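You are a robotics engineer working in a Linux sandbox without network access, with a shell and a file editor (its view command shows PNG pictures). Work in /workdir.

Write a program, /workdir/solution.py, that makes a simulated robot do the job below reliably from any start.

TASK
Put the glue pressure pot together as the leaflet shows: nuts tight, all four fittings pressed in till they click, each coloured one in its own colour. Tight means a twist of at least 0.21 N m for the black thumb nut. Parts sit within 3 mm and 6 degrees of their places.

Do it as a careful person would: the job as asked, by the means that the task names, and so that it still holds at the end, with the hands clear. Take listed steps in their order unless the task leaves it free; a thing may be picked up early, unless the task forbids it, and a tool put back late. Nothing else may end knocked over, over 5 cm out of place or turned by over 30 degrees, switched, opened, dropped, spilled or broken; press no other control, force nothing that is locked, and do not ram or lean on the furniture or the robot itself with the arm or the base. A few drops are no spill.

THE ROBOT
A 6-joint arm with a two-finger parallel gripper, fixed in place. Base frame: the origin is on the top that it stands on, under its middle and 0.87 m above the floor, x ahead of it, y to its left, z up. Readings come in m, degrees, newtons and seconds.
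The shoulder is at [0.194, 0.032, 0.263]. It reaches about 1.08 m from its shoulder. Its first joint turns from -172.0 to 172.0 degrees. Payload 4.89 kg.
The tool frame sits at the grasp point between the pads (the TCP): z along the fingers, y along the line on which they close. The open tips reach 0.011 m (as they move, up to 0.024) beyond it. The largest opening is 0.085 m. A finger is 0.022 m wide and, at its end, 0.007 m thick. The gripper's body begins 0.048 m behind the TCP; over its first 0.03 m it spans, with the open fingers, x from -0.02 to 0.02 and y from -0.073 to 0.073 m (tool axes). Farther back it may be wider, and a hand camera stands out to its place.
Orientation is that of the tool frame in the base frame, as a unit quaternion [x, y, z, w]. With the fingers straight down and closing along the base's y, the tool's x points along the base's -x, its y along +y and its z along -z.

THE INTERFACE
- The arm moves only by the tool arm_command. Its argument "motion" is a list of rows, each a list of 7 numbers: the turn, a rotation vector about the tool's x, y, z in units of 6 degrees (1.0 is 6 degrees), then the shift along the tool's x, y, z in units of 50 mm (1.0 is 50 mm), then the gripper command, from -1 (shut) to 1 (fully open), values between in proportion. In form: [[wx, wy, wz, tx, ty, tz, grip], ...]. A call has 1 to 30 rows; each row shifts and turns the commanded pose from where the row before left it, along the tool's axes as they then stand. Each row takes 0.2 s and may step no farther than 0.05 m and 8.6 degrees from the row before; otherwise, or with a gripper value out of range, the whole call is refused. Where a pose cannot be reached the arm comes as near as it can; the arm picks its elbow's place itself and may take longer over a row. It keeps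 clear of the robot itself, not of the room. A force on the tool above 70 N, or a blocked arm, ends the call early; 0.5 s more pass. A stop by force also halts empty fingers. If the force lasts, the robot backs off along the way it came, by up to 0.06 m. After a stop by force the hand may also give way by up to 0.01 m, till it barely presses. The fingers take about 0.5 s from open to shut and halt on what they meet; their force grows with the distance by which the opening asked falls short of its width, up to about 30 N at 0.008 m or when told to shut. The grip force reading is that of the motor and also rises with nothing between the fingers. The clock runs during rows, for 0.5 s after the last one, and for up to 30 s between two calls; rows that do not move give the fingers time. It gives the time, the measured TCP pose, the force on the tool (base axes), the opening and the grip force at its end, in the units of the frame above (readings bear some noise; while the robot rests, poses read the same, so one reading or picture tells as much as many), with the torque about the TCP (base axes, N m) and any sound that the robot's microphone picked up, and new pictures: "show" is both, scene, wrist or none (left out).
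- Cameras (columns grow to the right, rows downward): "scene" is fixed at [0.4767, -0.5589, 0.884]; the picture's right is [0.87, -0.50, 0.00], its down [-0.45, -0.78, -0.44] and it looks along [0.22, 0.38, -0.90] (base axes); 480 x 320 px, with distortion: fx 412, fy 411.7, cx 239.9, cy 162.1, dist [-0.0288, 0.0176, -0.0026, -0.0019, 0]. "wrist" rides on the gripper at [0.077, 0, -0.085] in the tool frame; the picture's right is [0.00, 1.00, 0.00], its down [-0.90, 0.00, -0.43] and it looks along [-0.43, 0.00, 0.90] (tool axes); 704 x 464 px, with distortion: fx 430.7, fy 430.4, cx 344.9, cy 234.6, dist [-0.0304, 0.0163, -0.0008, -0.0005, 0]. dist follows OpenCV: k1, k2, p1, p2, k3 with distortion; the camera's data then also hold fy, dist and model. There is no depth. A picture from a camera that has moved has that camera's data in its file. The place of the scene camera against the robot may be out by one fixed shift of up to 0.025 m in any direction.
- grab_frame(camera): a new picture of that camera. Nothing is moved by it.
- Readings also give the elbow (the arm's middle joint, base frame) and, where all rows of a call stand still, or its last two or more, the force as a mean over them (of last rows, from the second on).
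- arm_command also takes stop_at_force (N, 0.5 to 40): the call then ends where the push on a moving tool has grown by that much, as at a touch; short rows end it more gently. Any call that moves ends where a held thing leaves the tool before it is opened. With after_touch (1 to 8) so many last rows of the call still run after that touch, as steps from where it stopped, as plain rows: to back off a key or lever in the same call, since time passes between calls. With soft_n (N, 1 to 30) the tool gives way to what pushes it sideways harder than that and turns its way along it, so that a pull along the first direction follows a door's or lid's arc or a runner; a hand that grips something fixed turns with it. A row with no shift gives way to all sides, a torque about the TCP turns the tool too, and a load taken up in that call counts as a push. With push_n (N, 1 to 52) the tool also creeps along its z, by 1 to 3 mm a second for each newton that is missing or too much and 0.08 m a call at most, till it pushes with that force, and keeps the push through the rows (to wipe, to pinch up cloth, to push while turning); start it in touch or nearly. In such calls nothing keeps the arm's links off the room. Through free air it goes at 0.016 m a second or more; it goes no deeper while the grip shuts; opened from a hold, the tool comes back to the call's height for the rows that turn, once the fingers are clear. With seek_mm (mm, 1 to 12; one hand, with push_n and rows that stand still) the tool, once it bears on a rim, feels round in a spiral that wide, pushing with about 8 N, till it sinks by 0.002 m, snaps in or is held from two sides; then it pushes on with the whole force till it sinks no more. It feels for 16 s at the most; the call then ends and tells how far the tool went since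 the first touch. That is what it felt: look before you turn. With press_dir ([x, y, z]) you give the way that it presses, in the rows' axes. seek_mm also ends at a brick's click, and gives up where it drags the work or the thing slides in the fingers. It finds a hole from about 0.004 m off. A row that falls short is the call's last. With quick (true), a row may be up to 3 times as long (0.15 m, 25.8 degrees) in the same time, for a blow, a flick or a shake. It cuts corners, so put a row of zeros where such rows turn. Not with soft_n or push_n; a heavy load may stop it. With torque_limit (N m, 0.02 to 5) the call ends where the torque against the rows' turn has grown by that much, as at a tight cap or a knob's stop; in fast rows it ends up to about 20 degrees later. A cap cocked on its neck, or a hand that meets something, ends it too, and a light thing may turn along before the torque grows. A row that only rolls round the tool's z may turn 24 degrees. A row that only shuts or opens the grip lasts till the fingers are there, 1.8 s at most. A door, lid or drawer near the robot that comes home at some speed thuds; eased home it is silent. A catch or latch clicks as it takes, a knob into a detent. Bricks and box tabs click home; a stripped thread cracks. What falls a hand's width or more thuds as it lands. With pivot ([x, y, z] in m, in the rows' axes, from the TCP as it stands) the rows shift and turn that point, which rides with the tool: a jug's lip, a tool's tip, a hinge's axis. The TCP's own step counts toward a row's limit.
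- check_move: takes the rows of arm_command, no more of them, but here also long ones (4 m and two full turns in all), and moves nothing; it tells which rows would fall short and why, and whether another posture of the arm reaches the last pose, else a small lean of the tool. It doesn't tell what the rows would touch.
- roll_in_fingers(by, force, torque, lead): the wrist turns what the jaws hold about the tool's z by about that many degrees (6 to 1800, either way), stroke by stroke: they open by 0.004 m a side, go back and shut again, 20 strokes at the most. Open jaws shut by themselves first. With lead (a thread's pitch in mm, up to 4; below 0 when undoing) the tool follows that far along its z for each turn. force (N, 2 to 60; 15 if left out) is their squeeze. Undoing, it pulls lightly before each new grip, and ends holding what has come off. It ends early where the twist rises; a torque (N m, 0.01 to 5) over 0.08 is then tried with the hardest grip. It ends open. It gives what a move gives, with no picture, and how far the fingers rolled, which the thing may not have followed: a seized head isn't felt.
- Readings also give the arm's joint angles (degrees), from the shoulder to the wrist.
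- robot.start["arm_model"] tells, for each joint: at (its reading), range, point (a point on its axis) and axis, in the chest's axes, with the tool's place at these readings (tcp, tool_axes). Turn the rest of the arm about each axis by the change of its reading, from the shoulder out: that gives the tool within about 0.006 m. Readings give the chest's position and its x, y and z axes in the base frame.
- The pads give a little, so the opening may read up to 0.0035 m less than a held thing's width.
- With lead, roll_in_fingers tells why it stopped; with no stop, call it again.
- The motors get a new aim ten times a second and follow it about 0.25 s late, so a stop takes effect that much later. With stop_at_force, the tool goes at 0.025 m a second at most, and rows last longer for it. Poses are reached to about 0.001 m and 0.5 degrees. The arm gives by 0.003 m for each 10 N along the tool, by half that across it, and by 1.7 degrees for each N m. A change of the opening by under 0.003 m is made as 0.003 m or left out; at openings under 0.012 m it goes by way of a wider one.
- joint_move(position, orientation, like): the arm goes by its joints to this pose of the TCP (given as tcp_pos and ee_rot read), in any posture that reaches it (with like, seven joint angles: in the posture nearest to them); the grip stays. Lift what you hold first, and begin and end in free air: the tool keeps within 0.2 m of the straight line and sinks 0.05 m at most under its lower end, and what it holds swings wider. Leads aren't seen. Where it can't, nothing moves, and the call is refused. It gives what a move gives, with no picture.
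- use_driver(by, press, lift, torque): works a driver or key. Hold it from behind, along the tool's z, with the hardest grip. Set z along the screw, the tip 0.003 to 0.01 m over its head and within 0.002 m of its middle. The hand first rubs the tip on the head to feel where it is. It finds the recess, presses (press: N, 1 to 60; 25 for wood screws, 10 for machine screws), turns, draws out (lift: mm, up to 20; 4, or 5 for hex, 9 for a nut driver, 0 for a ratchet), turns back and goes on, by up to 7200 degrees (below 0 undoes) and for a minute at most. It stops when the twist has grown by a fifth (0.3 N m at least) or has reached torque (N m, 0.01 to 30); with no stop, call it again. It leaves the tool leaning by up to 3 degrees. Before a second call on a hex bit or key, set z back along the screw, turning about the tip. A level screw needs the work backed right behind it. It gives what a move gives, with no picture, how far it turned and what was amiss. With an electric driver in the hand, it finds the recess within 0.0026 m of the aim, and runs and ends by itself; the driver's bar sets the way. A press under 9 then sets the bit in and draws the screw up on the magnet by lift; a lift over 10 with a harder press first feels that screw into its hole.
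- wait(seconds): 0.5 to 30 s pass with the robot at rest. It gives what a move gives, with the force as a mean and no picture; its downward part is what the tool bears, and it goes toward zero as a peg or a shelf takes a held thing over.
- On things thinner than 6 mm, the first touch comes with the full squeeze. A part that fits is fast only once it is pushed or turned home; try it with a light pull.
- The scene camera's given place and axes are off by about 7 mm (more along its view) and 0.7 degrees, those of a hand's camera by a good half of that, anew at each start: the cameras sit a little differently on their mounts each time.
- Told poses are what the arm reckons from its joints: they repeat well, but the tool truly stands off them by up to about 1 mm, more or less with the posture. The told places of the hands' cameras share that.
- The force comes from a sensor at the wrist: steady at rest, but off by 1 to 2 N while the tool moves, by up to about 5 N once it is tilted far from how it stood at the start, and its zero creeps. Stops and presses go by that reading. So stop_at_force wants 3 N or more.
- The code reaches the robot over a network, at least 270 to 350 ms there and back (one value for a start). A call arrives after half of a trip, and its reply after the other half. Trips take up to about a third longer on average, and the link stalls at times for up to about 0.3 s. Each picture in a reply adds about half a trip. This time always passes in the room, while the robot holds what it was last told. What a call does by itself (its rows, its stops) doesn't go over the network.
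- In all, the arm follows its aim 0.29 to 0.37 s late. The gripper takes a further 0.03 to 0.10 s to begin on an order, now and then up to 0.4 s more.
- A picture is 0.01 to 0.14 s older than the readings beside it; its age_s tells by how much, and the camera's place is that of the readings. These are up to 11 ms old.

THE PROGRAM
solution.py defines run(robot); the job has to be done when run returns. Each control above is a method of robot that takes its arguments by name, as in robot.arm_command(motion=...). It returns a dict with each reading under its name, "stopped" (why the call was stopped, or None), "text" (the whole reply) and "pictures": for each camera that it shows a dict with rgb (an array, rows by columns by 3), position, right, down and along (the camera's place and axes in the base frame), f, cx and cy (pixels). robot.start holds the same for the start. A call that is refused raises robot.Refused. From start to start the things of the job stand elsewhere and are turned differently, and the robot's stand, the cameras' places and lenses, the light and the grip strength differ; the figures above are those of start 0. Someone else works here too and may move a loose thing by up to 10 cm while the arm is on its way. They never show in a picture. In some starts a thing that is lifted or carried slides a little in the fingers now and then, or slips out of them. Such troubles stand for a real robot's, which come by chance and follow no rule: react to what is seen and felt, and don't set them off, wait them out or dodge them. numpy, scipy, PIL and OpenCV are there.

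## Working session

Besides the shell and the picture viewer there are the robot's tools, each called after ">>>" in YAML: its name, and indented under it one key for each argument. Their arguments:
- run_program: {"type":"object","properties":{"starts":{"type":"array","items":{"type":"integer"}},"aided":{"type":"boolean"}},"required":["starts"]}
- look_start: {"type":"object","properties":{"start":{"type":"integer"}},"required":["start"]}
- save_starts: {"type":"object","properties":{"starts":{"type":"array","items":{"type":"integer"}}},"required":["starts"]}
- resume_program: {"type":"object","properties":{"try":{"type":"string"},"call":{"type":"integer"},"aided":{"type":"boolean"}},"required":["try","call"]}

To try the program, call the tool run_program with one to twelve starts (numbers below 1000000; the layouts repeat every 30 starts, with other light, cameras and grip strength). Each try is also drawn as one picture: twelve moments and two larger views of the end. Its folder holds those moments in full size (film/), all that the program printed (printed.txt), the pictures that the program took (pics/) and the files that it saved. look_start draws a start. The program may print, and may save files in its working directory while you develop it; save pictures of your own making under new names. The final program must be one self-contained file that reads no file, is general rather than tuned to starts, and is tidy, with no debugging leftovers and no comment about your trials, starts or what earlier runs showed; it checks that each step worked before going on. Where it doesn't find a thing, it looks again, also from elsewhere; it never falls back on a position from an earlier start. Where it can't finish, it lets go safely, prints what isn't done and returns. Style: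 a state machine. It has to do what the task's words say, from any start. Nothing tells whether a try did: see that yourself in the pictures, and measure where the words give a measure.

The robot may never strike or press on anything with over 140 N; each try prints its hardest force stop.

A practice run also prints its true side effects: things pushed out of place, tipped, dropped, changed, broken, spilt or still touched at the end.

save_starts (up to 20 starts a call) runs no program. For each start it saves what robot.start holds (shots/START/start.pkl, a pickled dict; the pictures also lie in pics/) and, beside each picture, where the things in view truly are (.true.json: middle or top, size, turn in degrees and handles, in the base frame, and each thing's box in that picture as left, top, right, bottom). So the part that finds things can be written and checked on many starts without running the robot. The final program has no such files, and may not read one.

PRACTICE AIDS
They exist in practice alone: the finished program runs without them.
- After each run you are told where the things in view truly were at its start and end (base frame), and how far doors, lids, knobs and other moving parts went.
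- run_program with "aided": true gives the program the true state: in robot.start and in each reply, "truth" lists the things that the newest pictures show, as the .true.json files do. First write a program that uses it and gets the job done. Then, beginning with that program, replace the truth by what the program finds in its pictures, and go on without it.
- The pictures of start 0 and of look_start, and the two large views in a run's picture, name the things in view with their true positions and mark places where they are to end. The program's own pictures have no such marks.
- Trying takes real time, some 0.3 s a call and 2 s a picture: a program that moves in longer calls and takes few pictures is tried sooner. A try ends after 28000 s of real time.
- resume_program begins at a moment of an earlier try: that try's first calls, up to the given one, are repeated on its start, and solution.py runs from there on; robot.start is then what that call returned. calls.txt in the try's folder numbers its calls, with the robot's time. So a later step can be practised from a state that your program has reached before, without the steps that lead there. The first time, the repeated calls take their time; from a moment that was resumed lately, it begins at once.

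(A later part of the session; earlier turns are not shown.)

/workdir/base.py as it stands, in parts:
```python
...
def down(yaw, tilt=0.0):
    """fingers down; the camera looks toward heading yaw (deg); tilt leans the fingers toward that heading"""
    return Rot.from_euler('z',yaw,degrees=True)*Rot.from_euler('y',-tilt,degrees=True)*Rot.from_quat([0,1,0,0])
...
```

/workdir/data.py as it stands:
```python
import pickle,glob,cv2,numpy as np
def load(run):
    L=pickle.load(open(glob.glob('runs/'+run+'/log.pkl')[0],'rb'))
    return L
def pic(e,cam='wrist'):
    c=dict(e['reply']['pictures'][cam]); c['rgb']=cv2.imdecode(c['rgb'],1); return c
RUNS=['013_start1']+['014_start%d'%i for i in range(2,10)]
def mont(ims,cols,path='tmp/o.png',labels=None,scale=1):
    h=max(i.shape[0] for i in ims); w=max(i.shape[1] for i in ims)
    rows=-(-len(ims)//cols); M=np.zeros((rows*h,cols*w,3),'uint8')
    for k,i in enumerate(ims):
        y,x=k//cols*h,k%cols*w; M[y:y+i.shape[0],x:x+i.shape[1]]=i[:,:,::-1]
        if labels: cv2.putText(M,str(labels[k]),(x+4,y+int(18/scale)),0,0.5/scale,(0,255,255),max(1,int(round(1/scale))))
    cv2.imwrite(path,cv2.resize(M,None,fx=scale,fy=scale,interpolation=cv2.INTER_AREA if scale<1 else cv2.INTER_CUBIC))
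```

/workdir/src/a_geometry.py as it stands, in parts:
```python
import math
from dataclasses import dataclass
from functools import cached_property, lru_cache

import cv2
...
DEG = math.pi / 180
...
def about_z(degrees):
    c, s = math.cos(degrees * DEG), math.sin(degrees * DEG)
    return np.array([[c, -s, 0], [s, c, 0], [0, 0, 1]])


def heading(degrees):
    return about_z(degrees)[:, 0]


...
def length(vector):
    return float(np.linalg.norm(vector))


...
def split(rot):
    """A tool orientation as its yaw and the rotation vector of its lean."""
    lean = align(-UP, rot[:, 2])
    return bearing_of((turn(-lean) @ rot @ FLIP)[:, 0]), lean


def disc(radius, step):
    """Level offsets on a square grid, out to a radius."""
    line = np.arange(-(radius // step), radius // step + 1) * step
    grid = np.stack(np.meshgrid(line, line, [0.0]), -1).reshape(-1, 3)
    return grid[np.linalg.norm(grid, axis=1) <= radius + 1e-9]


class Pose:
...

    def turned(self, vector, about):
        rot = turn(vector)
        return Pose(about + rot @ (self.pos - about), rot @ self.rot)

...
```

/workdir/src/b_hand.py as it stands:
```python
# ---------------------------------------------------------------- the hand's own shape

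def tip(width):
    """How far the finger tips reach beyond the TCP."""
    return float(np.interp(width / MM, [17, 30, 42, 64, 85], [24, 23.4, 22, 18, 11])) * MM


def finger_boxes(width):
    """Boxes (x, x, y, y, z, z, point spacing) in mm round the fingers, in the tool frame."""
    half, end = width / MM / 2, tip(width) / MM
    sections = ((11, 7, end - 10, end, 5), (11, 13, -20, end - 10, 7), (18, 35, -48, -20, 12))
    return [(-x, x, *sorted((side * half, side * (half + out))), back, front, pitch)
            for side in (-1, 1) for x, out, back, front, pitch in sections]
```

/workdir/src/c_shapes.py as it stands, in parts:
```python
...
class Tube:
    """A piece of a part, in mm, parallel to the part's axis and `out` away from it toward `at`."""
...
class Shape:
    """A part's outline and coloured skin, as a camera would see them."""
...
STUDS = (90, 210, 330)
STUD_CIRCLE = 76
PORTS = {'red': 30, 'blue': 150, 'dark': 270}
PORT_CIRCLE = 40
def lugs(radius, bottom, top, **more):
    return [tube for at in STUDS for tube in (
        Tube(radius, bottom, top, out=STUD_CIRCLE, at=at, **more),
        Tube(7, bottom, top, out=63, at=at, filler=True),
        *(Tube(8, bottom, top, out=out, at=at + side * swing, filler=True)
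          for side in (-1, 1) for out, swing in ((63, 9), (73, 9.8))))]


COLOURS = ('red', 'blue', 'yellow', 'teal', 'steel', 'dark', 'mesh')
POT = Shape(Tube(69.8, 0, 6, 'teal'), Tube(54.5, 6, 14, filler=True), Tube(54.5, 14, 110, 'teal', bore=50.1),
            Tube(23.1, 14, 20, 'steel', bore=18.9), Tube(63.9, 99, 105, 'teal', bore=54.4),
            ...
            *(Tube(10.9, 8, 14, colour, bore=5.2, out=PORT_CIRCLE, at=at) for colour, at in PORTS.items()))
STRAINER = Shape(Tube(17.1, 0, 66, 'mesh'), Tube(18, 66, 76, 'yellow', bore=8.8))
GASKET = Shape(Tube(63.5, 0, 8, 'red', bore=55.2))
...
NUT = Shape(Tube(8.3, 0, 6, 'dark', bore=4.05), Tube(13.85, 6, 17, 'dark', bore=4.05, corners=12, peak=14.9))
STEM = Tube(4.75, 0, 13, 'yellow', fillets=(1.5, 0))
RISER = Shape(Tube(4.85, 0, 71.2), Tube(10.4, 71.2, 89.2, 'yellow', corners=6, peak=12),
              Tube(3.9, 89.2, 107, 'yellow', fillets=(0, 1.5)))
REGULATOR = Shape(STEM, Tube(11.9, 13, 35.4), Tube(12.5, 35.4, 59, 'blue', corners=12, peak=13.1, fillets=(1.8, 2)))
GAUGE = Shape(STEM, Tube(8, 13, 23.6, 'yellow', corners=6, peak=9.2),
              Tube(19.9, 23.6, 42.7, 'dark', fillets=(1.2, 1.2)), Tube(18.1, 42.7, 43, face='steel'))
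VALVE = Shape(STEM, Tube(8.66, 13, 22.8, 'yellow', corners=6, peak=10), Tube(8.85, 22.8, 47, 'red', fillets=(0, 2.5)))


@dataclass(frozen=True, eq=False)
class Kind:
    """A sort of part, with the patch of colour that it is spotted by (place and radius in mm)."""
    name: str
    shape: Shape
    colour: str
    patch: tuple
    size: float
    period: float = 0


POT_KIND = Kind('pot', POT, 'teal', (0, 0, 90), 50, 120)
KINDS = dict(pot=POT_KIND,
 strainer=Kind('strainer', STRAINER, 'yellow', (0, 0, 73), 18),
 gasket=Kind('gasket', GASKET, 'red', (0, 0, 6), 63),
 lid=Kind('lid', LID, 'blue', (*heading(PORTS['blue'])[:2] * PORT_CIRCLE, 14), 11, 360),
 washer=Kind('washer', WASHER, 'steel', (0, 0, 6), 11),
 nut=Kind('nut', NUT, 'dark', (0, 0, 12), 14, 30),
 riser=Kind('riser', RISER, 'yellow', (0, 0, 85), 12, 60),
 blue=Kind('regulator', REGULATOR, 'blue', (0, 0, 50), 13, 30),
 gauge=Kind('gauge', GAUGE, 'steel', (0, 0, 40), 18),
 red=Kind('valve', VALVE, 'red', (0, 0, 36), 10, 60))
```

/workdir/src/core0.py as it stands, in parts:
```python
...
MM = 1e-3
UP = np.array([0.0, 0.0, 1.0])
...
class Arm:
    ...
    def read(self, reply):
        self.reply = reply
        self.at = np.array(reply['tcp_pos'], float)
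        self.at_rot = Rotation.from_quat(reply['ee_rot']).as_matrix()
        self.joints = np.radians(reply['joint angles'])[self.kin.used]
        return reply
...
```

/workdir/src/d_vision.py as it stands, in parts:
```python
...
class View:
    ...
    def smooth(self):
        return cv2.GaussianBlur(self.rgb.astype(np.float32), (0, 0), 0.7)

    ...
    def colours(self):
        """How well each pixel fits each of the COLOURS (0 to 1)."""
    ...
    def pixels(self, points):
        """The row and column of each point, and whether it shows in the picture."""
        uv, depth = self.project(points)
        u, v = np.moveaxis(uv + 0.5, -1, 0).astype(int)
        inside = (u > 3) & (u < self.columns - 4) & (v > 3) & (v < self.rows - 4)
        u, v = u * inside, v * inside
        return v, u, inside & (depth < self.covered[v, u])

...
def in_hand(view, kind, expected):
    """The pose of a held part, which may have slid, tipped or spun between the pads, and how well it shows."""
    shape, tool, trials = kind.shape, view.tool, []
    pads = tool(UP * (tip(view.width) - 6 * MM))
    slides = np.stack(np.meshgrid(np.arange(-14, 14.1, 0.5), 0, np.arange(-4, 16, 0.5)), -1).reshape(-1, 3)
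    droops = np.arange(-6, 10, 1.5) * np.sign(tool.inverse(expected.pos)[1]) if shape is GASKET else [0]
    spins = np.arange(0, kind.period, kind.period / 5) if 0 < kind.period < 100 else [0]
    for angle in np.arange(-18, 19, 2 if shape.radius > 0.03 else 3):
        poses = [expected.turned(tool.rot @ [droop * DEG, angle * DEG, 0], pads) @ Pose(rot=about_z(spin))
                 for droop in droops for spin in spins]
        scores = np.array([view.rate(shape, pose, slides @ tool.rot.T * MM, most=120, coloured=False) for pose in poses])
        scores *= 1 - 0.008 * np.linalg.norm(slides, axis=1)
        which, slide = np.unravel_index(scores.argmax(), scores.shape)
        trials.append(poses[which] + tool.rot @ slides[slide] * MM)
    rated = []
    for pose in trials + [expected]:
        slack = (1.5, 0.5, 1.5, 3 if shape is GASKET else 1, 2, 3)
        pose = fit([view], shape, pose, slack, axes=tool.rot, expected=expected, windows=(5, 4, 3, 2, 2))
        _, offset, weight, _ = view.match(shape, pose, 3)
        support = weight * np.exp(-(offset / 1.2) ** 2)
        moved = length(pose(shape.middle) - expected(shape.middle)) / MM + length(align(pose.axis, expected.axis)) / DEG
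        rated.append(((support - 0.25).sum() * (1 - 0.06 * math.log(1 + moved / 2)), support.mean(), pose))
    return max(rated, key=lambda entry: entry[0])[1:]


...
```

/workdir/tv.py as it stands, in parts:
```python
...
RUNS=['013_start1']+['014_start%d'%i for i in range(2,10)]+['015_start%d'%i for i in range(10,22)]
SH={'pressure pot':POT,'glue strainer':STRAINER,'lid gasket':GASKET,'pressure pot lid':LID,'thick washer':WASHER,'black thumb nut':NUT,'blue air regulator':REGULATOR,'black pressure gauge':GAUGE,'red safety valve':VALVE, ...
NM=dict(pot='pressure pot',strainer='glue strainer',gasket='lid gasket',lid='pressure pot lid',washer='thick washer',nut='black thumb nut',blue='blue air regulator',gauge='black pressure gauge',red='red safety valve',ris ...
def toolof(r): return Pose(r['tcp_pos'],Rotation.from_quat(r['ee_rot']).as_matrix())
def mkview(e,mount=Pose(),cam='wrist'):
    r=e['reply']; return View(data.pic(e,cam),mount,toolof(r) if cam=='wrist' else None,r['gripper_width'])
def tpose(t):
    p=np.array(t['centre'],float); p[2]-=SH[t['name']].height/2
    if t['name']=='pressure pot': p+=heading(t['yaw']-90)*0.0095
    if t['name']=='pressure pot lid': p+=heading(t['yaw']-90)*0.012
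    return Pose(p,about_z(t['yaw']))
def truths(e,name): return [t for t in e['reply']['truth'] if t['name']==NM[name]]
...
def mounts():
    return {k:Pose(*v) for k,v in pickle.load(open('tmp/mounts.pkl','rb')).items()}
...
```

```bash
cd /workdir && grep -v '^ *$' runs/015_start21/printed.txt | tail -n +38 | grep -vE "^(near|find|at |check|pre|grip|lift|open)" | cut -c1-200 | head -70
```

```text
hover          t136 err [-1.8 -0.2 -1.1] F [0.4, -0.1, -3.8] w 0.0259 32.8  | [0.734, -0.197, 0.029] yaw -62.0 tilt 0 inhand [-13.  -1.  23.]
down 0.2       t139 err [-1.5  0.1  0. ] F [0.5, 0.1, -2.8] w 0.0259 33.1 stopped in row 10: the force on the tool changed by as much as was ask
PLAN washer yaw -13 lean 0 -> yaw 30 clear 3.2
hover          t162 err [-1.7 -0.1 -0.2] F [0.5, 0.2, -0.4] w 0.0213 32.7  | [0.79, -0.167, 0.019] yaw 0.0 tilt 0 inhand [-1. -1. 22.]
down -0.1      t165 err [-1.7 -0.2  0. ] F [0.5, 0.1, -0.1] w 0.0213 33.2 stopped in row 8: the force on the tool changed by as much as was aske
PLAN washer yaw -8 lean 0 -> yaw -10 clear 2.4
hover          t188 err [-1.7 -0.7 -0.3] F [0.6, 0.3, 0.1] w 0.0216 32.3  | [0.659, -0.164, 0.019] yaw -46.0 tilt 0 inhand [-2. -1. 22.]
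down 16.1      t190 err [-1.5 -1.1  0. ] F [0.8, 0.2, 0.5] w 0.0216 32.7 stopped in row 5: the force on the tool changed by as much as was aske
SEEK -0.4      t197 err [0. 0. 0.] F [0.5, 0.0, 1.3] w 0.0216 32.8 the tool went since the first touch: [-0.0014, 0.0025, -0.0164] / stopped in row 3: it sank and bears again, or is held from two side
PLAN washer yaw -3 lean 0 -> yaw 85 clear 3.0
hover          t220 err [ 0.3 -0.2  0.2] F [0.4, 0.1, -0.2] w 0.0219 32.4  | [0.721, -0.28, 0.02] yaw 43.0 tilt 0 inhand [ 1.  0. 21.]
down 15.7      t222 err [ 0.3 -0.4  0. ] F [0.6, 0.0, 0.5] w 0.0219 32.8 stopped in row 5: the force on the tool changed by as much as was aske
SEEK -0.5      t227 err [0. 0. 0.] F [0.6, 0.8, 1.1] w 0.0219 32.9 the tool went since the first touch: [0.0004, 0.0014, -0.0163] / stopped in row 3: it sank and bears again, or is held from two sides
PLAN nut yaw -5 lean 0 -> yaw 98 clear 16.1
hover          t254 err [-0.3 -0.   0.2] F [0.1, 0.1, 0.1] w 0.0297 32.8  | [0.79, -0.168, 0.024] yaw 58.0 tilt 1 inhand [ 1.  1. 21.]
down 0.6       t256 err [-0.2  1.   0. ] F [0.1, 0.9, 0.7] w 0.0297 32.6 stopped in row 4: the force on the tool changed by as much as was aske
start -0.4     t259 err [0. 0. 0.] F [1.9, 0.8, 4.2] w 0.0297 32.6 
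pull -0.4      t261 err [ 0.   0.1 -3. ] F [4.0, 0.5, 0.1] w 0.0297 32.5 
PLAN nut yaw -12 lean 0 -> yaw 91 clear 16.1
hover          t289 err [-1.   0.5 -1.5] F [0.3, 0.5, -0.3] w 0.0297 32.0  | [0.658, -0.161, 0.023] yaw 59.0 tilt 3 inhand [-1.  0. 20.]
SLID [-1.2  1.2 -0.9] 3
down -2.2      t293 err [-1.6  1.1  0. ] F [-0.6, 0.2, 0.7] w 0.0289 30.9 stopped in row 4: the force on the tool changed by as much as was aske
start -3.7     t296 err [0. 0. 0.] F [5.2, -4.9, 1.8] w 0.0284 29.6 
pull -3.7      t298 err [0.  0.1 0. ] F [3.7, -2.9, -1.6] w 0.0284 29.0 stopped in row 3: the force on the tool changed by as much as was aske
PLAN nut yaw -16 lean 0 -> yaw 87 clear 15.2
TRAVEL FAIL [ 0.501  -0.129  -0.0696] [ 0.4977 -0.1264 -0.0682] t: 314.4
tcp_pos: [0.4977, -0.1264, -0.0682]
ee_rot: [0.144, 0.99, 0.0, -0.004]
wrist_force: [0.1, 0.5, 0.0]
mean force: [0.51, 0.19, -0.46]
wrist_torque: [-0.03, 0.03, 0.02]
grasp_force: 0.2
joint angles: [-33.2, 44.8, 0.0, 129.6, 174.0, 90.1, -16.6]
elbow: [0.3139, -0.1579, 0.565]
joints allow a turn about the tool's z of: [190.0, -150.0]
chest position: [0.0001, 0.0001, 0.263]
chest axes: [[1.0, 0.0, 0.0], [0.0, 1.0, 0.0], [0.0, 0.0, 1.0]]
hover          t325 err [ 0.3  0.1 -0.7] F [0.5, -0.1, -0.2] w 0.0281 33.3  | [0.72, -0.28, 0.024] yaw 65.0 tilt 3 inhand [ 2.  0. 20.]
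SLID [ 0.  -1.6  0.1] 3
down -1.5      t328 err [-0.3 -0.5  0. ] F [-1.6, 1.0, 0.3] w 0.0275 33.1 stopped in row 4: the force on the tool changed by as much as was aske
start -2.5     t332 err [0. 0. 0.] F [1.7, -1.2, 5.2] w 0.0275 32.8 
pull -2.5      t334 err [0. 0. 0.] F [1.2, 0.1, 0.5] w 0.0275 32.6 stopped in row 4: the force on the tool changed by as much as was aske
tightened      t345 err [-0.2  0.4  0.4] F [0.8, 0.1, 0.0] w 0.0375 0.1  | [0.732, -0.197, -0.002] yaw -62.0 tilt 0 inhand [-25.   7. 115.]
PLAN riser yaw -15 lean 0 -> yaw -32 clear 3.4
hover          t360 err [-0.1 -0.   0.7] F [0.6, 0.1, -0.5] w 0.0208 32.9  | [0.723, -0.204, 0.076] yaw -62.0 tilt 1 inhand [-2. -0. 44.]
SLID [ 1.4 -1.5  1.5] 1
down 1.0       t367 err [0.2 0.2 0. ] F [0.6, -0.1, 1.4] w 0.0208 33.1 stopped in row 21: the force on the tool changed by as much as was ask
PLAN blue yaw -29 lean 0 -> yaw -61 clear 11.5
hover          t392 err [-0.3  0.4 -0.8] F [0.4, 0.0, -0.5] w 0.0259 32.6  | [0.723, -0.164, 0.036] yaw -77.0 tilt 0 inhand [-2. -1. 29.]
down -1.7      t395 err [-0.3  1.   0. ] F [0.1, 0.7, 1.1] w 0.0259 32.9 stopped in row 6: the force on the tool changed by as much as was aske
PLAN gauge yaw -1 lean 4 -> yaw -18 clear 2.7
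hover          t425 err [-0.3  0.4 -0.9] F [-0.3, 0.2, -0.4] w 0.0392 32.7  | [0.687, -0.222, 0.028] yaw -62.0 tilt 2 inhand [-1. -1. 21.]
down 7.3       t427 err [-0.5  0.3  0. ] F [0.3, 0.1, -1.2] w 0.0392 33.0 stopped in row 6: the force on the tool changed by as much as was aske
SEEK -2.4      t445 err [0. 0. 0.] F [-3.0, -5.3, 6.4] w 0.0392 32.4 the tool went since the first touch: [-0.0007, 0.0006, -0.0003]
TRAVEL FAIL [ 0.8837 -0.5097  0.0265] [ 0.8817 -0.5067  0.0193] t: 460.4
tcp_pos: [0.8817, -0.5067, 0.0193]
ee_rot: [0.272, 0.954, -0.031, 0.124]
wrist_force: [0.3, -0.1, 0.2]
mean force: [0.36, -0.23, -0.13]
wrist_torque: [0.05, 0.07, 0.02]
grasp_force: 0.1
joint angles: [-40.3, 80.6, 0.0, 24.8, 119.8, 87.3, -8.2]
elbow: [0.3839, -0.2661, 0.332]
joints allow a turn about the tool's z of: [180.0, -160.0]
chest position: [0.0001, 0.0001, 0.263]
chest axes: [[1.0, 0.0, 0.0], [0.0, 1.0, 0.0], [0.0, 0.0, 1.0]]
PLAN red yaw -32 lean 28 -> yaw 131 clear 9.0
hover          t479 err [ 0.8 -0.8  0.2] F [0.9, 0.2, 0.4] w 0.0192 32.5  | [0.756, -0.226, 0.03] yaw 118.0 tilt 1 inhand [ 5.  1. 19.]
SLID [ 0.5 -2.3  1.5] 1
down 11.1      t482 err [ 0.9 -1.   0. ] F [0.8, 0.1, -0.3] w 0.0192 32.8 stopped in row 5: the force on the tool changed by as much as was aske
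```

```bash
cd /workdir && python -c "
import json
for s in range(30):
    t=json.load(open('shots/%d/pics/000_scene.true.json'%s)); t=t['things']
    g=lambda n:[x for x in t if x['name']==n]
    f=lambda n:' '.join('%.2f,%.2f'%tuple(x['centre'][:2]) for x in g(n))
    print(s,'pot',f('pressure pot'),g('pressure pot')[0]['yaw'],'lid',f('pressure pot lid'),g('pressure pot lid')[0]['yaw'],'gask',f('lid gasket'),'red',f('red safety valve'),'nut',f('black thumb nut'))
"; python - <<'E'
import json
t=json.load(open('/workdir/shots/0/pics/000_scene.true.json')); print([ (k, type(v)) for k,v in t.items()]); print({k:v for k,v in t.items() if k!='things'})
E
```

```text
0 pot 0.73,-0.23 -21.0 lid 0.54,0.03 -45.0 gask 0.98,-0.41 red 0.92,-0.53 nut 0.41,-0.03 0.45,-0.08 0.50,-0.13
1 pot 0.73,-0.20 -30.0 lid 0.55,0.03 -43.0 gask 0.98,-0.41 red 0.92,-0.53 nut 0.41,-0.04 0.46,-0.09 0.51,-0.13
2 pot 0.77,-0.24 -48.0 lid 0.54,0.03 -42.0 gask 0.98,-0.41 red 0.92,-0.53 nut 0.40,-0.04 0.45,-0.09 0.50,-0.13
3 pot 0.70,-0.22 -37.0 lid 0.54,0.03 -45.0 gask 0.98,-0.41 red 0.92,-0.53 nut 0.41,-0.03 0.45,-0.08 0.50,-0.13
4 pot 0.71,-0.20 -34.0 lid 0.54,0.03 -45.0 gask 0.99,-0.40 red 0.93,-0.53 nut 0.41,-0.03 0.45,-0.08 0.50,-0.13
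5 pot 0.73,-0.19 -28.0 lid 0.55,0.03 -45.0 gask 0.98,-0.41 red 0.92,-0.53 nut 0.41,-0.03 0.46,-0.08 0.50,-0.13
6 pot 0.78,-0.23 -49.0 lid 0.54,0.03 -41.0 gask 0.98,-0.41 red 0.92,-0.53 nut 0.40,-0.04 0.46,-0.08 0.51,-0.13
7 pot 0.71,-0.19 -41.0 lid 0.54,0.03 -43.0 gask 0.98,-0.41 red 0.92,-0.53 nut 0.40,-0.04 0.45,-0.09 0.50,-0.13
8 pot 0.70,-0.24 -28.0 lid 0.54,0.03 -45.0 gask 0.99,-0.39 red 0.93,-0.52 nut 0.40,-0.03 0.45,-0.08 0.50,-0.12
9 pot 0.73,-0.23 -38.0 lid 0.54,0.03 -45.0 gask 0.98,-0.41 red 0.92,-0.53 nut 0.41,-0.03 0.45,-0.08 0.50,-0.13
10 pot 0.74,-0.26 -37.0 lid 0.54,0.04 -45.0 gask 0.98,-0.41 red 0.92,-0.53 nut 0.41,-0.03 0.45,-0.07 0.50,-0.12
11 pot 0.69,-0.23 -22.0 lid 0.53,0.03 -41.0 gask 0.99,-0.40 red 0.93,-0.52 nut 0.40,-0.05 0.45,-0.09 0.50,-0.13
12 pot 0.75,-0.21 -34.0 lid 0.54,0.03 -39.0 gask 0.98,-0.41 red 0.92,-0.53 nut 0.41,-0.04 0.46,-0.09 0.51,-0.13
13 pot 0.72,-0.25 -48.0 lid 0.55,0.03 -42.0 gask 0.98,-0.41 red 0.92,-0.53 nut 0.41,-0.04 0.46,-0.09 0.51,-0.13
14 pot 0.76,-0.22 -64.0 lid 0.54,0.03 -45.0 gask 0.98,-0.41 red 0.92,-0.53 nut 0.41,-0.03 0.45,-0.08 0.50,-0.13
15 pot 0.70,-0.23 -55.0 lid 0.54,0.04 -45.0 gask 0.98,-0.41 red 0.93,-0.53 nut 0.40,-0.03 0.45,-0.07 0.50,-0.12
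16 pot 0.72,-0.22 -41.0 lid 0.54,0.03 -45.0 gask 0.96,-0.44 red 0.90,-0.56 nut 0.41,-0.03 0.45,-0.08 0.50,-0.13
17 pot 0.73,-0.27 -39.0 lid 0.54,0.03 -45.0 gask 0.98,-0.41 red 0.92,-0.53 nut 0.41,-0.03 0.45,-0.08 0.50,-0.13
18 pot 0.72,-0.25 -24.0 lid 0.54,0.03 -45.0 gask 0.98,-0.42 red 0.91,-0.54 nut 0.41,-0.03 0.45,-0.08 0.50,-0.13
19 pot 0.74,-0.22 -22.0 lid 0.53,0.03 -40.0 gask 0.98,-0.41 red 0.92,-0.53 nut 0.40,-0.04 0.45,-0.09 0.50,-0.13
20 pot 0.71,-0.23 -14.0 lid 0.54,0.03 -45.0 gask 0.98,-0.41 red 0.92,-0.53 nut 0.41,-0.03 0.45,-0.08 0.50,-0.13
21 pot 0.73,-0.20 -62.0 lid 0.54,0.03 -45.0 gask 0.98,-0.41 red 0.92,-0.53 nut 0.41,-0.03 0.45,-0.08 0.50,-0.13
22 pot 0.71,-0.21 -58.0 lid 0.54,0.03 -45.0 gask 0.98,-0.41 red 0.92,-0.53 nut 0.41,-0.03 0.45,-0.08 0.50,-0.13
23 pot 0.75,-0.22 -34.0 lid 0.54,0.03 -45.0 gask 0.98,-0.41 red 0.92,-0.54 nut 0.41,-0.03 0.45,-0.08 0.50,-0.13
24 pot 0.74,-0.24 -26.0 lid 0.55,0.03 -44.0 gask 0.98,-0.41 red 0.92,-0.53 nut 0.41,-0.04 0.46,-0.08 0.51,-0.13
25 pot 0.73,-0.19 -42.0 lid 0.54,0.03 -45.0 gask 0.97,-0.43 red 0.91,-0.55 nut 0.41,-0.03 0.45,-0.08 0.50,-0.13
26 pot 0.77,-0.22 -49.0 lid 0.54,0.03 -45.0 gask 0.98,-0.41 red 0.92,-0.53 nut 0.41,-0.03 0.45,-0.08 0.50,-0.13
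27 pot 0.72,-0.26 -50.0 lid 0.54,0.03 -45.0 gask 0.98,-0.41 red 0.92,-0.53 nut 0.41,-0.03 0.45,-0.08 0.50,-0.13
28 pot 0.76,-0.25 -44.0 lid 0.54,0.03 -44.0 gask 0.98,-0.42 red 0.91,-0.54 nut 0.41,-0.04 0.45,-0.08 0.50,-0.13
29 pot 0.73,-0.21 -30.0 lid 0.54,0.03 -45.0 gask 0.97,-0.42 red 0.92,-0.55 nut 0.41,-0.03 0.45,-0.08 0.50,-0.13
[('time_s', <class 'float'>), ('things', <class 'list'>)]
{'time_s': 0.0}
```

View /workdir/runs/015_start21/film.png

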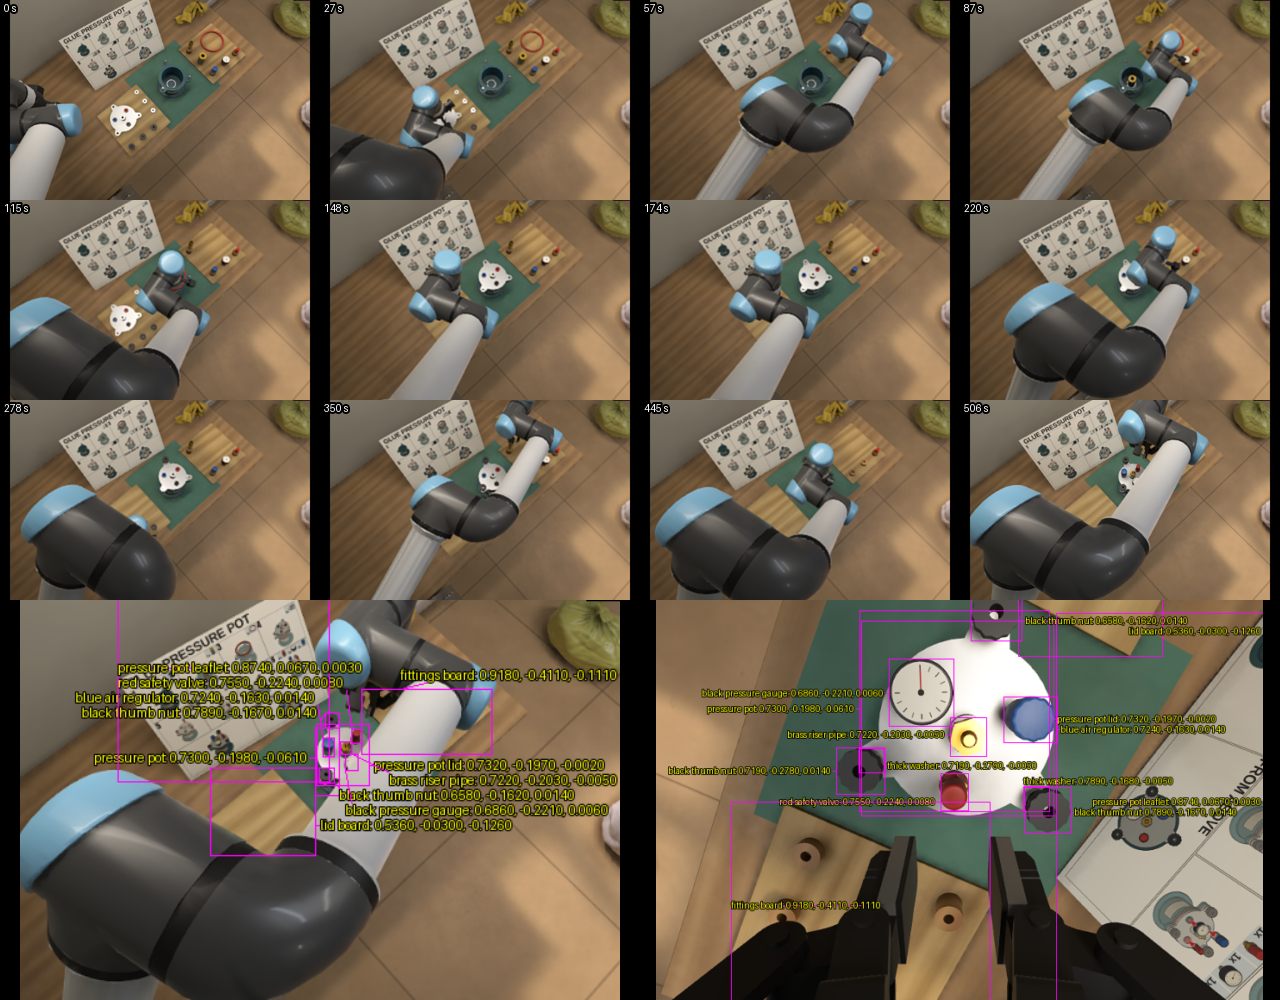

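```bash
cd /workdir && grep -h -A2 -B1 "^press -6.8" runs/01[45]*/printed.txt | cut -c1-200; echo; grep -h "^press" runs/01[45]*/printed.txt | grep -v "stopped" | cut -c1-150 | head; echo; grep -h -B2 -A2 "LOST" runs/01[45]*/printed.txt | grep -E "^(lost|hover|lift)" | cut -c1-230 | head -24
cat > t_label.py <<'E'
from tv import *
M=mounts()
for run in RUNS:
    L=data.load(run); e=[e for e in L if e['tag']=='potlabel'][0]; v=mkview(e,M[run]); T=tpose(truths(e,'pot')[0])
    def sc(angs):
        P=T(np.array([heading(a)*54.6+UP*z for a in angs for z in (38,43,48,53)])*MM); vv,u,ok=v.pixels(P)
        return v.colours[3][vv,u].mean(), v.smooth[vv,u].mean(0).round()
    print(run,sc(range(240,301,5)),sc([205,210,215,325,330,335]))
E
export OMP_NUM_THREADS=1 OPENBLAS_NUM_THREADS=1; python t_label.py
```

```text
down 2.4       t383 err [-0.1 -0.5  0. ] F [-0.6, 0.5, 0.6] w 0.0259 39.6 stopped in row 6: the force on the tool changed by as much as was aske
press -6.8     t388 err [ 0.8  0.3 10.8] F [-3.5, 6.9, 26.9] w 0.0256 39.8 heard: snap
open           t390 err [ 0.8  0.2 11.9] F [0.2, 0.4, 0.4] w 0.0339 0.0  | [0.678, -0.185, 0.014] yaw -52.0 tilt 6 inhand [ 3.  0. 26.]
check          t394 err [ 0.3 -0.2 -0.4] F [-0.5, 0.4, 0.2] w 0.0339 0.1  | [0.678, -0.185, 0.014] yaw -52.0 tilt 6 inhand [-29.   2. 162.]

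press -6.8     t388 err [ 0.8  0.3 10.8] F [-3.5, 6.9, 26.9] w 0.0256 39.8 heard: snap
press -9.0     t389 err [ 1.4 -0.3 11.8] F [-5.2, 2.7, 26.9] w 0.0257 30.7 heard: snap
press -8.4     t406 err [ 1.3 -1.6 12.1] F [-4.8, 0.9, 28.8] w 0.0255 29.6 heard: snap
press -7.5     t440 err [ 1.  -0.9 12.8] F [-4.2, 2.7, 28.9] w 0.0391 30.2 heard: snap
press -8.9     t422 err [ 1.1 -0.5 11.4] F [-1.2, 1.3, 23.9] w 0.0256 27.6 heard: snap
press -6.4     t454 err [ 1.3 -0.1 12.6] F [-4.4, 5.7, 25.9] w 0.0392 25.9 heard: snap
press -7.5     t438 err [ 1.2  0.  12.4] F [3.0, 6.0, 35.6] w 0.0255 43.8 heard: snap
press -5.8     t510 err [ 2.1 -0.2 13. ] F [-3.1, 3.8, 29.0] w 0.0391 28.5 heard: snap
press -9.9     t452 err [0.3 0.3 8.7] F [0.6, -0.2, 25.8] w 0.0396 26.3 heard: snap
press -10.3    t426 err [ 1.3 -1.2 10.5] F [1.5, 4.8, 31.1] w 0.0256 36.1 heard: snap

hover          t89 err [0. 0. 0.] F [0.2, 0.2, -0.3] w 0.0 23.1 stopped in row 4: the held thing left the tool; the commanded pose is  | [0.972, -0.404, -0.118] yaw -37.0 tilt 0 inhand [-22. -28. 150.]
lost           t93 err [-0.1  0.  -0.1] F [0.1, 0.1, -0.5] w 0.0202 0.0  | [0.972, -0.404, -0.118] yaw -37.0 tilt 0 inhand [-22. -27. 150.]
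lift           t86 err [-0.2 -0.2 -0. ] F [1.8, 0.0, -0.3] w 0.0 31.0 stopped in row 2: the held thing left the tool; the commanded pose is  | [0.981, -0.409, -0.118] yaw -45.0 tilt 0 inhand [ -6. -53.  60.]
hover          t91 err [0.4 0.6 0.5] F [1.6, 0.0, 1.1] w 0.0 31.1  | [0.981, -0.409, -0.118] yaw -45.0 tilt 0 inhand [ 233. -264.  212.]
lost           t94 err [0.4 0.5 0.6] F [1.7, 0.0, 1.1] w 0.02 0.0  | [0.981, -0.409, -0.118] yaw -45.0 tilt 0 inhand [ 233. -264.  212.]
hover          t412 err [0. 0. 0.] F [-0.6, 0.7, -0.6] w 0.0 23.1 stopped in row 6: the held thing left the tool; the commanded pose is  | [0.758, -0.488, -0.102] yaw -105.0 tilt 153 inhand [112. -17. 175.]
lost           t415 err [0.  0.  0.2] F [-0.3, 0.9, -0.7] w 0.0545 0.0 
lift           t85 err [-0.6 -1.6 -0. ] F [0.6, 0.7, -0.7] w 0.0 24.5 stopped in row 2: the held thing left the tool; the commanded pose is  | [0.988, -0.406, -0.118] yaw -36.0 tilt 0 inhand [-10. -62.  61.]
hover          t89 err [-0.5 -1.6  0.2] F [0.4, 1.1, -0.4] w 0.0 24.2  | [0.988, -0.406, -0.118] yaw -36.0 tilt 0 inhand [ 204. -249.  204.]
lost           t92 err [-0.5 -1.6  0.2] F [0.1, 1.0, -0.2] w 0.0201 0.0  | [0.988, -0.406, -0.118] yaw -36.0 tilt 0 inhand [ 204. -249.  204.]
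lift           t102 err [-1.5  0.5 -0.4] F [1.5, 0.0, 0.3] w 0.0 26.0 stopped in row 2: the held thing left the tool; the commanded pose is  | [0.984, -0.404, -0.118] yaw -38.0 tilt 0 inhand [-10. -58.  60.]
hover          t107 err [-0.9  0.9 -0.1] F [1.8, 1.1, 1.1] w 0.0 25.5  | [0.984, -0.404, -0.118] yaw -38.0 tilt 0 inhand [ 143. -296.  207.]
lost           t111 err [-0.8  0.9 -0.1] F [1.6, 0.9, 1.2] w 0.02 0.0  | [0.984, -0.404, -0.118] yaw -38.0 tilt 0 inhand [ 143. -296.  207.]
lift           t395 err [-0.7  0.2 -0. ] F [0.4, 1.3, 0.0] w 0.0 29.0 stopped in row 3: the held thing left the tool; the commanded pose is  | [0.914, -0.286, -0.068] yaw -37.0 tilt 1 inhand [-0.  2. 84.]
hover          t399 err [-0.7  0.8 -0. ] F [-0.1, 1.1, 1.2] w 0.0 28.7  | [0.914, -0.287, -0.068] yaw -37.0 tilt 0 inhand [-200.   34.  186.]
lost           t403 err [-0.6  0.7 -0. ] F [-0.1, 1.0, 1.2] w 0.036 0.1  | [0.914, -0.287, -0.068] yaw -37.0 tilt 0 inhand [-200.   34.  186.]
lift           t106 err [-1.5  0.2 -0.3] F [0.9, 0.0, 0.2] w 0.0 23.1 stopped in row 2: the held thing left the tool; the commanded pose is  | [0.979, -0.409, -0.118] yaw -42.0 tilt 0 inhand [ -5. -52.  59.]
hover          t110 err [-0.9  0.5 -0. ] F [0.5, 0.0, 0.3] w 0.0 23.4  | [0.979, -0.409, -0.118] yaw -42.0 tilt 0 inhand [ 181. -257.  203.]
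lost           t115 err [-0.9  0.5  0.1] F [0.4, 0.0, 0.2] w 0.0199 0.1  | [0.979, -0.409, -0.118] yaw -42.0 tilt 0 inhand [ 181. -257.  203.]
hover          t150 err [0. 0. 0.] F [0.5, 0.2, 0.3] w 0.0 23.7 heard: thud / stopped in row 6: the held thing left the tool; the commanded pose is  | [0.979, -0.41, -0.118] yaw -38.0 tilt 0 inhand [  1. -46. 185.]
lost           t154 err [-0.1  0.  -0.1] F [0.6, 0.2, 0.2] w 0.0199 0.2  | [0.979, -0.41, -0.118] yaw -38.0 tilt 0 inhand [  1. -46. 185.]
hover          t477 err [0. 0. 0.] F [-0.2, -0.2, 0.1] w 0.0 22.0 heard: thud / stopped in row 21: the held thing left the tool; the commanded pose is | [0.811, -0.454, -0.098] yaw 148.0 tilt 177 inhand [-40.  37. 220.]
lost           t481 err [0.1 0.2 0. ] F [0.0, 0.3, 0.4] w 0.032 0.0  | [0.812, -0.455, -0.098] yaw 148.0 tilt 180 inhand [-41.  38. 220.]
hover          t154 err [0. 0. 0.] F [-0.4, -0.2, 0.0] w 0.0 29.1 stopped in row 5: the held thing left the tool; the commanded pose is  | [0.628, -0.076, -0.118] yaw -45.0 tilt 0 inhand [-33.  53. 159.]
013_start1 (np.float32(0.0342004), array([110., 107.,  97.], dtype=float32)) (np.float32(1.0), array([ 86., 107., 110.], dtype=float32))
014_start2 (np.float32(0.0), array([99., 88., 75.], dtype=float32)) (np.float32(0.8211393), array([ 87., 104., 100.], dtype=float32))
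014_start3 (np.float32(0.0), array([119., 112., 102.], dtype=float32)) (np.float32(1.0), array([ 87., 113., 114.], dtype=float32))
014_start4 (np.float32(0.07073817), array([107., 106.,  95.], dtype=float32)) (np.float32(1.0), array([ 83., 111., 111.], dtype=float32))
014_start5 (np.float32(0.16532563), array([104., 106.,  99.], dtype=float32)) (np.float32(1.0), array([ 81., 106., 111.], dtype=float32))
014_start6 (np.float32(0.0), array([95., 90., 80.], dtype=float32)) (np.float32(0.87647647), array([ 88., 109., 109.], dtype=float32))
014_start7 (np.float32(0.0037084692), array([126., 113.,  97.], dtype=float32)) (np.float32(0.99405664), array([67., 84., 83.], dtype=float32))
014_start8 (np.float32(0.0), array([134., 127., 116.], dtype=float32)) (np.float32(1.0), array([100., 120., 122.], dtype=float32))
014_start9 (np.float32(0.0), array([105.,  92.,  75.], dtype=float32)) (np.float32(0.72606355), array([79., 90., 84.], dtype=float32))
015_start10 (np.float32(0.0), array([133., 125., 117.], dtype=float32)) (np.float32(1.0), array([111., 139., 146.], dtype=float32))
015_start11 (np.float32(0.0), array([123., 114., 103.], dtype=float32)) (np.float32(0.99999696), array([ 90., 109., 111.], dtype=float32))
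015_start12 (np.float32(0.016940353), array([110., 105.,  96.], dtype=float32)) (np.float32(1.0), array([73., 97., 99.], dtype=float32))
015_start13 (np.float32(0.0), array([106.,  97.,  81.], dtype=float32)) (np.float32(0.9881506), array([ 93., 112., 109.], dtype=float32))
015_start14 (np.float32(0.0), array([79., 75., 61.], dtype=float32)) (np.float32(0.73734766), array([ 94., 110., 101.], dtype=float32))
015_start15 (np.float32(0.0), array([137., 124., 107.], dtype=float32)) (np.float32(1.0), array([ 96., 123., 126.], dtype=float32))
015_start16 (np.float32(0.048800662), array([111., 108.,  96.], dtype=float32)) (np.float32(1.0), array([ 92., 119., 119.], dtype=float32))
015_start17 (np.float32(0.0), array([143., 134., 118.], dtype=float32)) (np.float32(0.7898089), array([141., 162., 158.], dtype=float32))
015_start18 (np.float32(0.0), array([120., 112., 103.], dtype=float32)) (np.float32(0.99918175), array([101., 122., 125.], dtype=float32))
015_start19 (np.float32(0.0), array([118., 110.,  98.], dtype=float32)) (np.float32(0.94628316), array([ 95., 113., 114.], dtype=float32))
015_start20 (np.float32(0.0), array([102.,  91.,  81.], dtype=float32)) (np.float32(0.9227133), array([67., 78., 78.], dtype=float32))
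015_start21 (np.float32(0.055343766), array([89., 89., 80.], dtype=float32)) (np.float32(1.0), array([ 74., 100., 105.], dtype=float32))
```

```bash
cd /workdir && for f in runs/01[45]*/printed.txt; do awk '/^PLAN/{n=$2} /^hover/{h=$0; sub(/.*tilt /,"",h); sub(/ inhand.*/,"",h)} /^press/{p=$2; f=$0; sub(/.*F \[/,"",f); sub(/\].*/,"",f); on=1} on&&/^check/{t=$0; sub(/.*tilt /,"",t); sub(/ inhand.*/,"",t); printf "%s:%s h%s t%s | ", n,p,h,t; on=0}' $f; echo; done
```

```text
riser:-1.3 h0 t0 | blue:8.4 h0 t88 | gauge:-1.8 h1 t0 | red:-2.9 h0 t0 | 
riser:2.1 h0 t6 | blue:-6.8 h0 t6 | gauge:1.9 h1 t5 | red:4.3 h0 t1 | 
riser:-1.1 h0 t0 | blue:-1.2 h0 t0 | gauge:-1.6 h1 t0 | red:7.1 h0 t0 | 
riser:-2.0 h1 t0 | blue:-3.1 h0 t0 | gauge:-1.5 h1 t0 | red:-1.6 h0 t0 | 
riser:0.2 h1 t3 | blue:-2.8 h0 t3 | gauge:3.3 h1 t3 | red:2.4 h1 t3 | 
riser:-1.5 h0 t0 | blue:-9.0 h0 t0 | red:-2.4 h0 t0 | 
riser:-1.5 h2 t0 | blue:-2.4 h0 t0 | gauge:-1.4 h1 t0 | red:-0.1 h0 t0 | 
riser:-3.7 h1 t0 | blue:-8.4 h0 t0 | gauge:-7.5 h2 t0 | red:-0.4 h0 t0 | 
riser:-2.3 h0 t0 | blue:-8.9 h0 t0 | gauge:-6.4 h1 t0 | red:-0.7 h0 t0 | 
riser:-1.1 h1 t0 | blue:-7.5 h1 t0 | gauge:-2.2 h2 t0 | red:-1.3 h1 t0 | 
riser:-0.4 h0 t0 | blue:-2.7 h0 t0 | gauge:-2.2 h2 t0 | red:-1.6 h0 t0 | 
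riser:-0.4 h0 t0 | blue:-2.3 h0 t0 | gauge:-2.4 h4 t0 | red:0.7 h9 t0 | 
riser:-3.0 h0 t0 | blue:-1.6 h0 t0 | gauge:-5.8 h1 t0 | red:0.1 h1 t0 | 
riser:-2.5 h0 t0 | blue:-4.2 h1 t0 | gauge:-9.9 h2 t0 | 
riser:-0.8 h0 t0 | blue:-10.3 h0 t0 | gauge:-2.4 h0 t0 | red:-6.6 h0 t0 | 
riser:64.3 h0 t7 | blue:16.6 h3 t37 | red:24.5 h0 t90 | 
riser:-1.3 h0 t0 | blue:-10.0 h0 t0 | gauge:-1.4 h1 t0 | red:-0.9 h1 t0 | 
riser:1.7 h0 t0 | blue:-8.3 h0 t0 | gauge:-1.9 h1 t0 | red:-3.7 h1 t0 | 
riser:-2.7 h1 t0 | blue:-9.3 h0 t0 | gauge:-2.5 h1 t0 | red:-5.4 h0 t0 | 
riser:-0.7 h1 t0 | blue:-8.5 h0 t0 | gauge:-11.6 h2 t0 | red:-1.1 h1 t0 | 
```

```bash
cd /workdir && cp src/core0.py tmp/ && cp src/aided.py tmp/ && mkdir -p old && mv src/core0.py src/aided.py old/ && python - <<'E'
import re
s=open('src/a_geometry.py').read()
s=s.replace('''import math
from dataclasses import dataclass
from functools import cached_property, lru_cache
''','''"""Puts the glue pressure pot together as its leaflet shows.

The wrist camera finds the parts by laying their outlines on its pictures. A state machine (Job) takes each
part through locate, approach, grasp, carry, seat, fasten and check, and goes back where a check fails.
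"""
import math
from dataclasses import dataclass
from enum import Enum
from functools import cached_property, lru_cache
''')
s=s.replace('''def disc(radius, step):''','''def slant(rot):
    """How many degrees the fingers point away from straight down."""
    return length(split(rot)[1]) / DEG


def disc(radius, step):''')
s=s.replace('''    def turned(self, vector, about):''','''    def spun(self, degrees):
        return Pose(self.pos, self.rot @ about_z(degrees))

    def turned(self, vector, about):''')
open('src/a_geometry.py','w').write(s)

open('src/b_hand.py','w').write('''# ---------------------------------------------------------------- the hand's own shape

WIDEST = 85 * MM
CAMERA = np.array([77, 0, -85]) * MM
SIGHT = np.array([-0.43, 0, 0.903])
BODY = [(-20, 20, -73, 73, -78, -48, 12), (-42, 42, -45, 45, -200, -78, 20),
        (-55, -42, -20, 20, -120, -80, 12), (42, 96, -23, 23, -112, -68, 12)]


def tip(width):
    """How far the finger tips reach beyond the TCP."""
    return float(np.interp(width / MM, [17, 30, 42, 64, 85], [24, 23.4, 22, 18, 11])) * MM


def finger_boxes(width):
    """Boxes (x, x, y, y, z, z, point spacing) in mm round the fingers, in the tool frame."""
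    half, end = width / MM / 2, tip(width) / MM
    sections = ((11, 7, end - 10, end, 4), (11, 13, -20, end - 10, 7), (18, 35, -48, -20, 12))
    return [(-x, x, *sorted((side * half, side * (half + out))), back, front, pitch)
            for side in (-1, 1) for x, out, back, front, pitch in sections]


@lru_cache(None)
def hand_points(width):
    """Points all over the hand at this opening, in the tool frame."""
    shells = []
    for *limits, pitch in BODY + finger_boxes(width):
        limits = np.reshape(limits, (3, 2))
        lines = [np.linspace(low, high, max(2, round((high - low) / pitch) + 1)) for low, high in limits]
        grid = np.stack(np.meshgrid(*lines), -1).reshape(-1, 3)
        shells.append(grid[(grid[:, :, None] == limits).any(axis=(1, 2))])
    return np.concatenate(shells) * MM


def clearance(points, tubes):
    """The least gap, up to 20 mm, between points and upright tubes (rows of x, y, bore, radius, bottom, top)."""
    middle = points[:, :2].mean(0)
    spread = np.linalg.norm(points[:, :2] - middle, axis=1).max()
    near = np.linalg.norm(tubes[:, :2] - middle, axis=1) - tubes[:, 3] < spread + 20 * MM
    x, y, bore, radius, bottom, top = tubes[near & (tubes[:, 5] > points[:, 2].min() - 20 * MM)].T
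    points = points[points[:, 2] < top.max(initial=-9) + 20 * MM]
    radial = np.hypot(points[:, :1] - x, points[:, 1:2] - y)
    aside = np.maximum(radial - radius, np.where(bore > 0, bore - radial, -9))
    beyond = np.maximum(points[:, 2:] - top, bottom - points[:, 2:])
    gaps = np.hypot(aside.clip(0), beyond.clip(0)) + np.maximum(aside, beyond).clip(None, 0)
    return gaps.min(initial=20 * MM)


def headroom(points, tubes):
    """How far the points have to be raised to pass over the tubes with room to spare."""
    aside = np.hypot(points[:, :1] - tubes[:, 0], points[:, 1:2] - tubes[:, 1]) - tubes[:, 3] - 15 * MM
    return max(0.0, (tubes[:, 5] + 20 * MM - 3 * aside.clip(0) - points[:, 2:]).max())


''')

s=open('src/c_shapes.py').read()
s=s[:s.index('@dataclass(frozen=True, eq=False)\nclass Kind')]
for n in ('POT','LID','STRAINER','GASKET','WASHER','NUT','RISER','REGULATOR','GAUGE','VALVE'):
    pass
s=s[:s.index("POT = Shape(")]
s+='''STEM = Tube(4.75, 0, 13, 'yellow', fillets=(1.5, 0))
HOLDER = Shape(Tube(16, -3, 11, bore=6))


@dataclass(frozen=True, eq=False)
class Kind:
    """A sort of part: what it looks like, how it can lie and where it is held. Lengths are in mm."""
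    name: str
    shape: Shape
    colour: str             # it is spotted by a patch of this colour,
    patch: tuple            # at this place on it
    size: float             # and of this radius
    sure: float             # the rating from which on a picture is taken to show it
    period: float = 0       # the degrees after which it looks the same again; 0 if it is round
    rests: tuple = (0,)     # the tilts at which it can lie still
    width: float = 0        # it is held where it is this wide,
    hold: float = 0         # at this height
    aside: float = 0        # and this far from its axis,
    reach: float = 0        # with the finger tips this far beyond
    holder: Shape = None    # what it stands in at first

    @property
    def spread(self):
        """The opening to come down over it with."""
        return (self.width + 14) * MM

    @property
    def loosened(self):
        """The opening to let go of it with."""
        return (self.width + 8) * MM


POT = Kind('pot', Shape(
    Tube(69.8, 0, 6, 'teal'), Tube(54.5, 6, 14, filler=True), Tube(54.5, 14, 110, 'teal', bore=50.1),
    Tube(23.1, 14, 20, 'steel', bore=18.9), Tube(63.9, 99, 105, 'teal', bore=54.4), *lugs(12.3, 99, 105, colour='teal'),
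    *(Tube(3.9, 105, 136.4, face='steel', out=STUD_CIRCLE, at=at) for at in STUDS)),
    'teal', (0, 0, 90), 50, sure=0.25, period=120)
STRAINER = Kind('strainer', Shape(Tube(17.1, 0, 66, 'mesh'), Tube(18, 66, 76, 'yellow', bore=8.8)),
                'yellow', (0, 0, 73), 18, sure=0.35, rests=(0, 90, 180), width=35, hold=68, reach=7)
GASKET = Kind('gasket', Shape(Tube(63.5, 0, 8, 'red', bore=55.2)),
              'red', (0, 0, 6), 63, sure=0.25, width=8.3, hold=4, aside=59.3, reach=2)
LID = Kind('lid', Shape(
    Tube(63.8, 0, 8), Tube(13, 8, 30, bore=5.2), *lugs(12.4, 0, 8, bore=4.75, face='steel'),
    *(Tube(10.9, 8, 14, colour, bore=5.2, out=PORT_CIRCLE, at=at) for colour, at in PORTS.items())),
    'blue', (*heading(PORTS['blue'])[:2] * PORT_CIRCLE, 14), 11, sure=0.25, period=360, width=26, hold=22, reach=8)
WASHER = Kind('washer', Shape(Tube(11, 0, 8, 'steel', bore=4.4, face='steel')),
              'steel', (0, 0, 6), 11, sure=0.45, rests=(0, 90), width=22, hold=4.5, reach=2.5)
NUT = Kind('thumb nut', Shape(
    Tube(8.3, 0, 6, 'dark', bore=4.05), Tube(13.85, 6, 17, 'dark', bore=4.05, corners=12, peak=14.9)),
    'dark', (0, 0, 12), 14, sure=0.38, period=30, rests=(0, 44, 90, 180), width=29, hold=11.5, reach=6)
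RISER = Kind('riser pipe', Shape(
    Tube(4.85, 0, 71.2), Tube(10.4, 71.2, 89.2, 'yellow', corners=6, peak=12), Tube(3.9, 89.2, 107, 'yellow', fillets=(0, 1.5))),
    'yellow', (0, 0, 85), 12, sure=0.3, period=60, rests=(0, 86), width=21, hold=80, reach=4,
    holder=Shape(Tube(16, 0, 30, bore=6)))
REGULATOR = Kind('blue regulator', Shape(
    STEM, Tube(11.9, 13, 35.4), Tube(12.5, 35.4, 59, 'blue', corners=12, peak=13.1, fillets=(1.8, 2))),
    'blue', (0, 0, 50), 13, sure=0.3, period=30, rests=(0, 88, 180), width=26, hold=47, reach=9, holder=HOLDER)
GAUGE = Kind('black gauge', Shape(
    STEM, Tube(8, 13, 23.6, 'yellow', corners=6, peak=9.2), Tube(19.9, 23.6, 42.7, 'dark', fillets=(1.2, 1.2)),
    Tube(18.1, 42.7, 43, face='steel')),
    'steel', (0, 0, 40), 18, sure=0.42, rests=(0, 57, 90, 180), width=40, hold=33, reach=8, holder=HOLDER)
VALVE = Kind('red valve', Shape(
    STEM, Tube(8.66, 13, 22.8, 'yellow', corners=6, peak=10), Tube(8.85, 22.8, 47, 'red', fillets=(0, 2.5))),
    'red', (0, 0, 36), 10, sure=0.28, period=60, rests=(0, 91, 180), width=18, hold=35, reach=9, holder=HOLDER)


'''
open('src/c_shapes.py','w').write(s)
s=open('src/d_vision.py').read()
s=s.replace("shape is GASKET","kind is GASKET")
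s=s.replace("spins = np.arange(0, kind.period, kind.period / 5) if 0 < kind.period < 100 else [0]","spins = np.arange(-2, 3) * kind.period / 5 if 0 < kind.period < 100 else [0]")
s=s.replace("@ Pose(rot=about_z(spin))\n                 for droop",".spun(spin)\n                 for droop").replace("pads) .spun","pads).spun")
open('src/d_vision.py','w').write(s.rstrip()+'\n\n\n')
s=open('tv.py').read()
s=s.replace("SH={'pressure pot':POT","KINDS=dict(pot=POT,strainer=STRAINER,gasket=GASKET,lid=LID,washer=WASHER,nut=NUT,riser=RISER,blue=REGULATOR,gauge=GAUGE,red=VALVE)\nSH={'pressure pot':POT").replace("NM=dict(","SH={k:v.shape for k,v in SH.items()}\nNM=dict(")
open('tv.py','w').write(s)
E
grep -n "spun" src/d_vision.py
cat > t_leaf.py <<'E'
from tv import *
M=mounts(); ims=[]
for run in RUNS[:12]:
    L=data.load(run); v=mkview([e for e in L if e['tag']=='surveypot'][0],M[run])
    ims.append(v.rgb)
data.mont(ims,4,scale=0.5)
E
python t_leaf.py
```

```text
182:    """The pose of a held part, which may have slid, tipped or spun between the pads, and how well it shows."""
189:        poses = [expected.turned(tool.rot @ [droop * DEG, angle * DEG, 0], pads).spun(spin)
```

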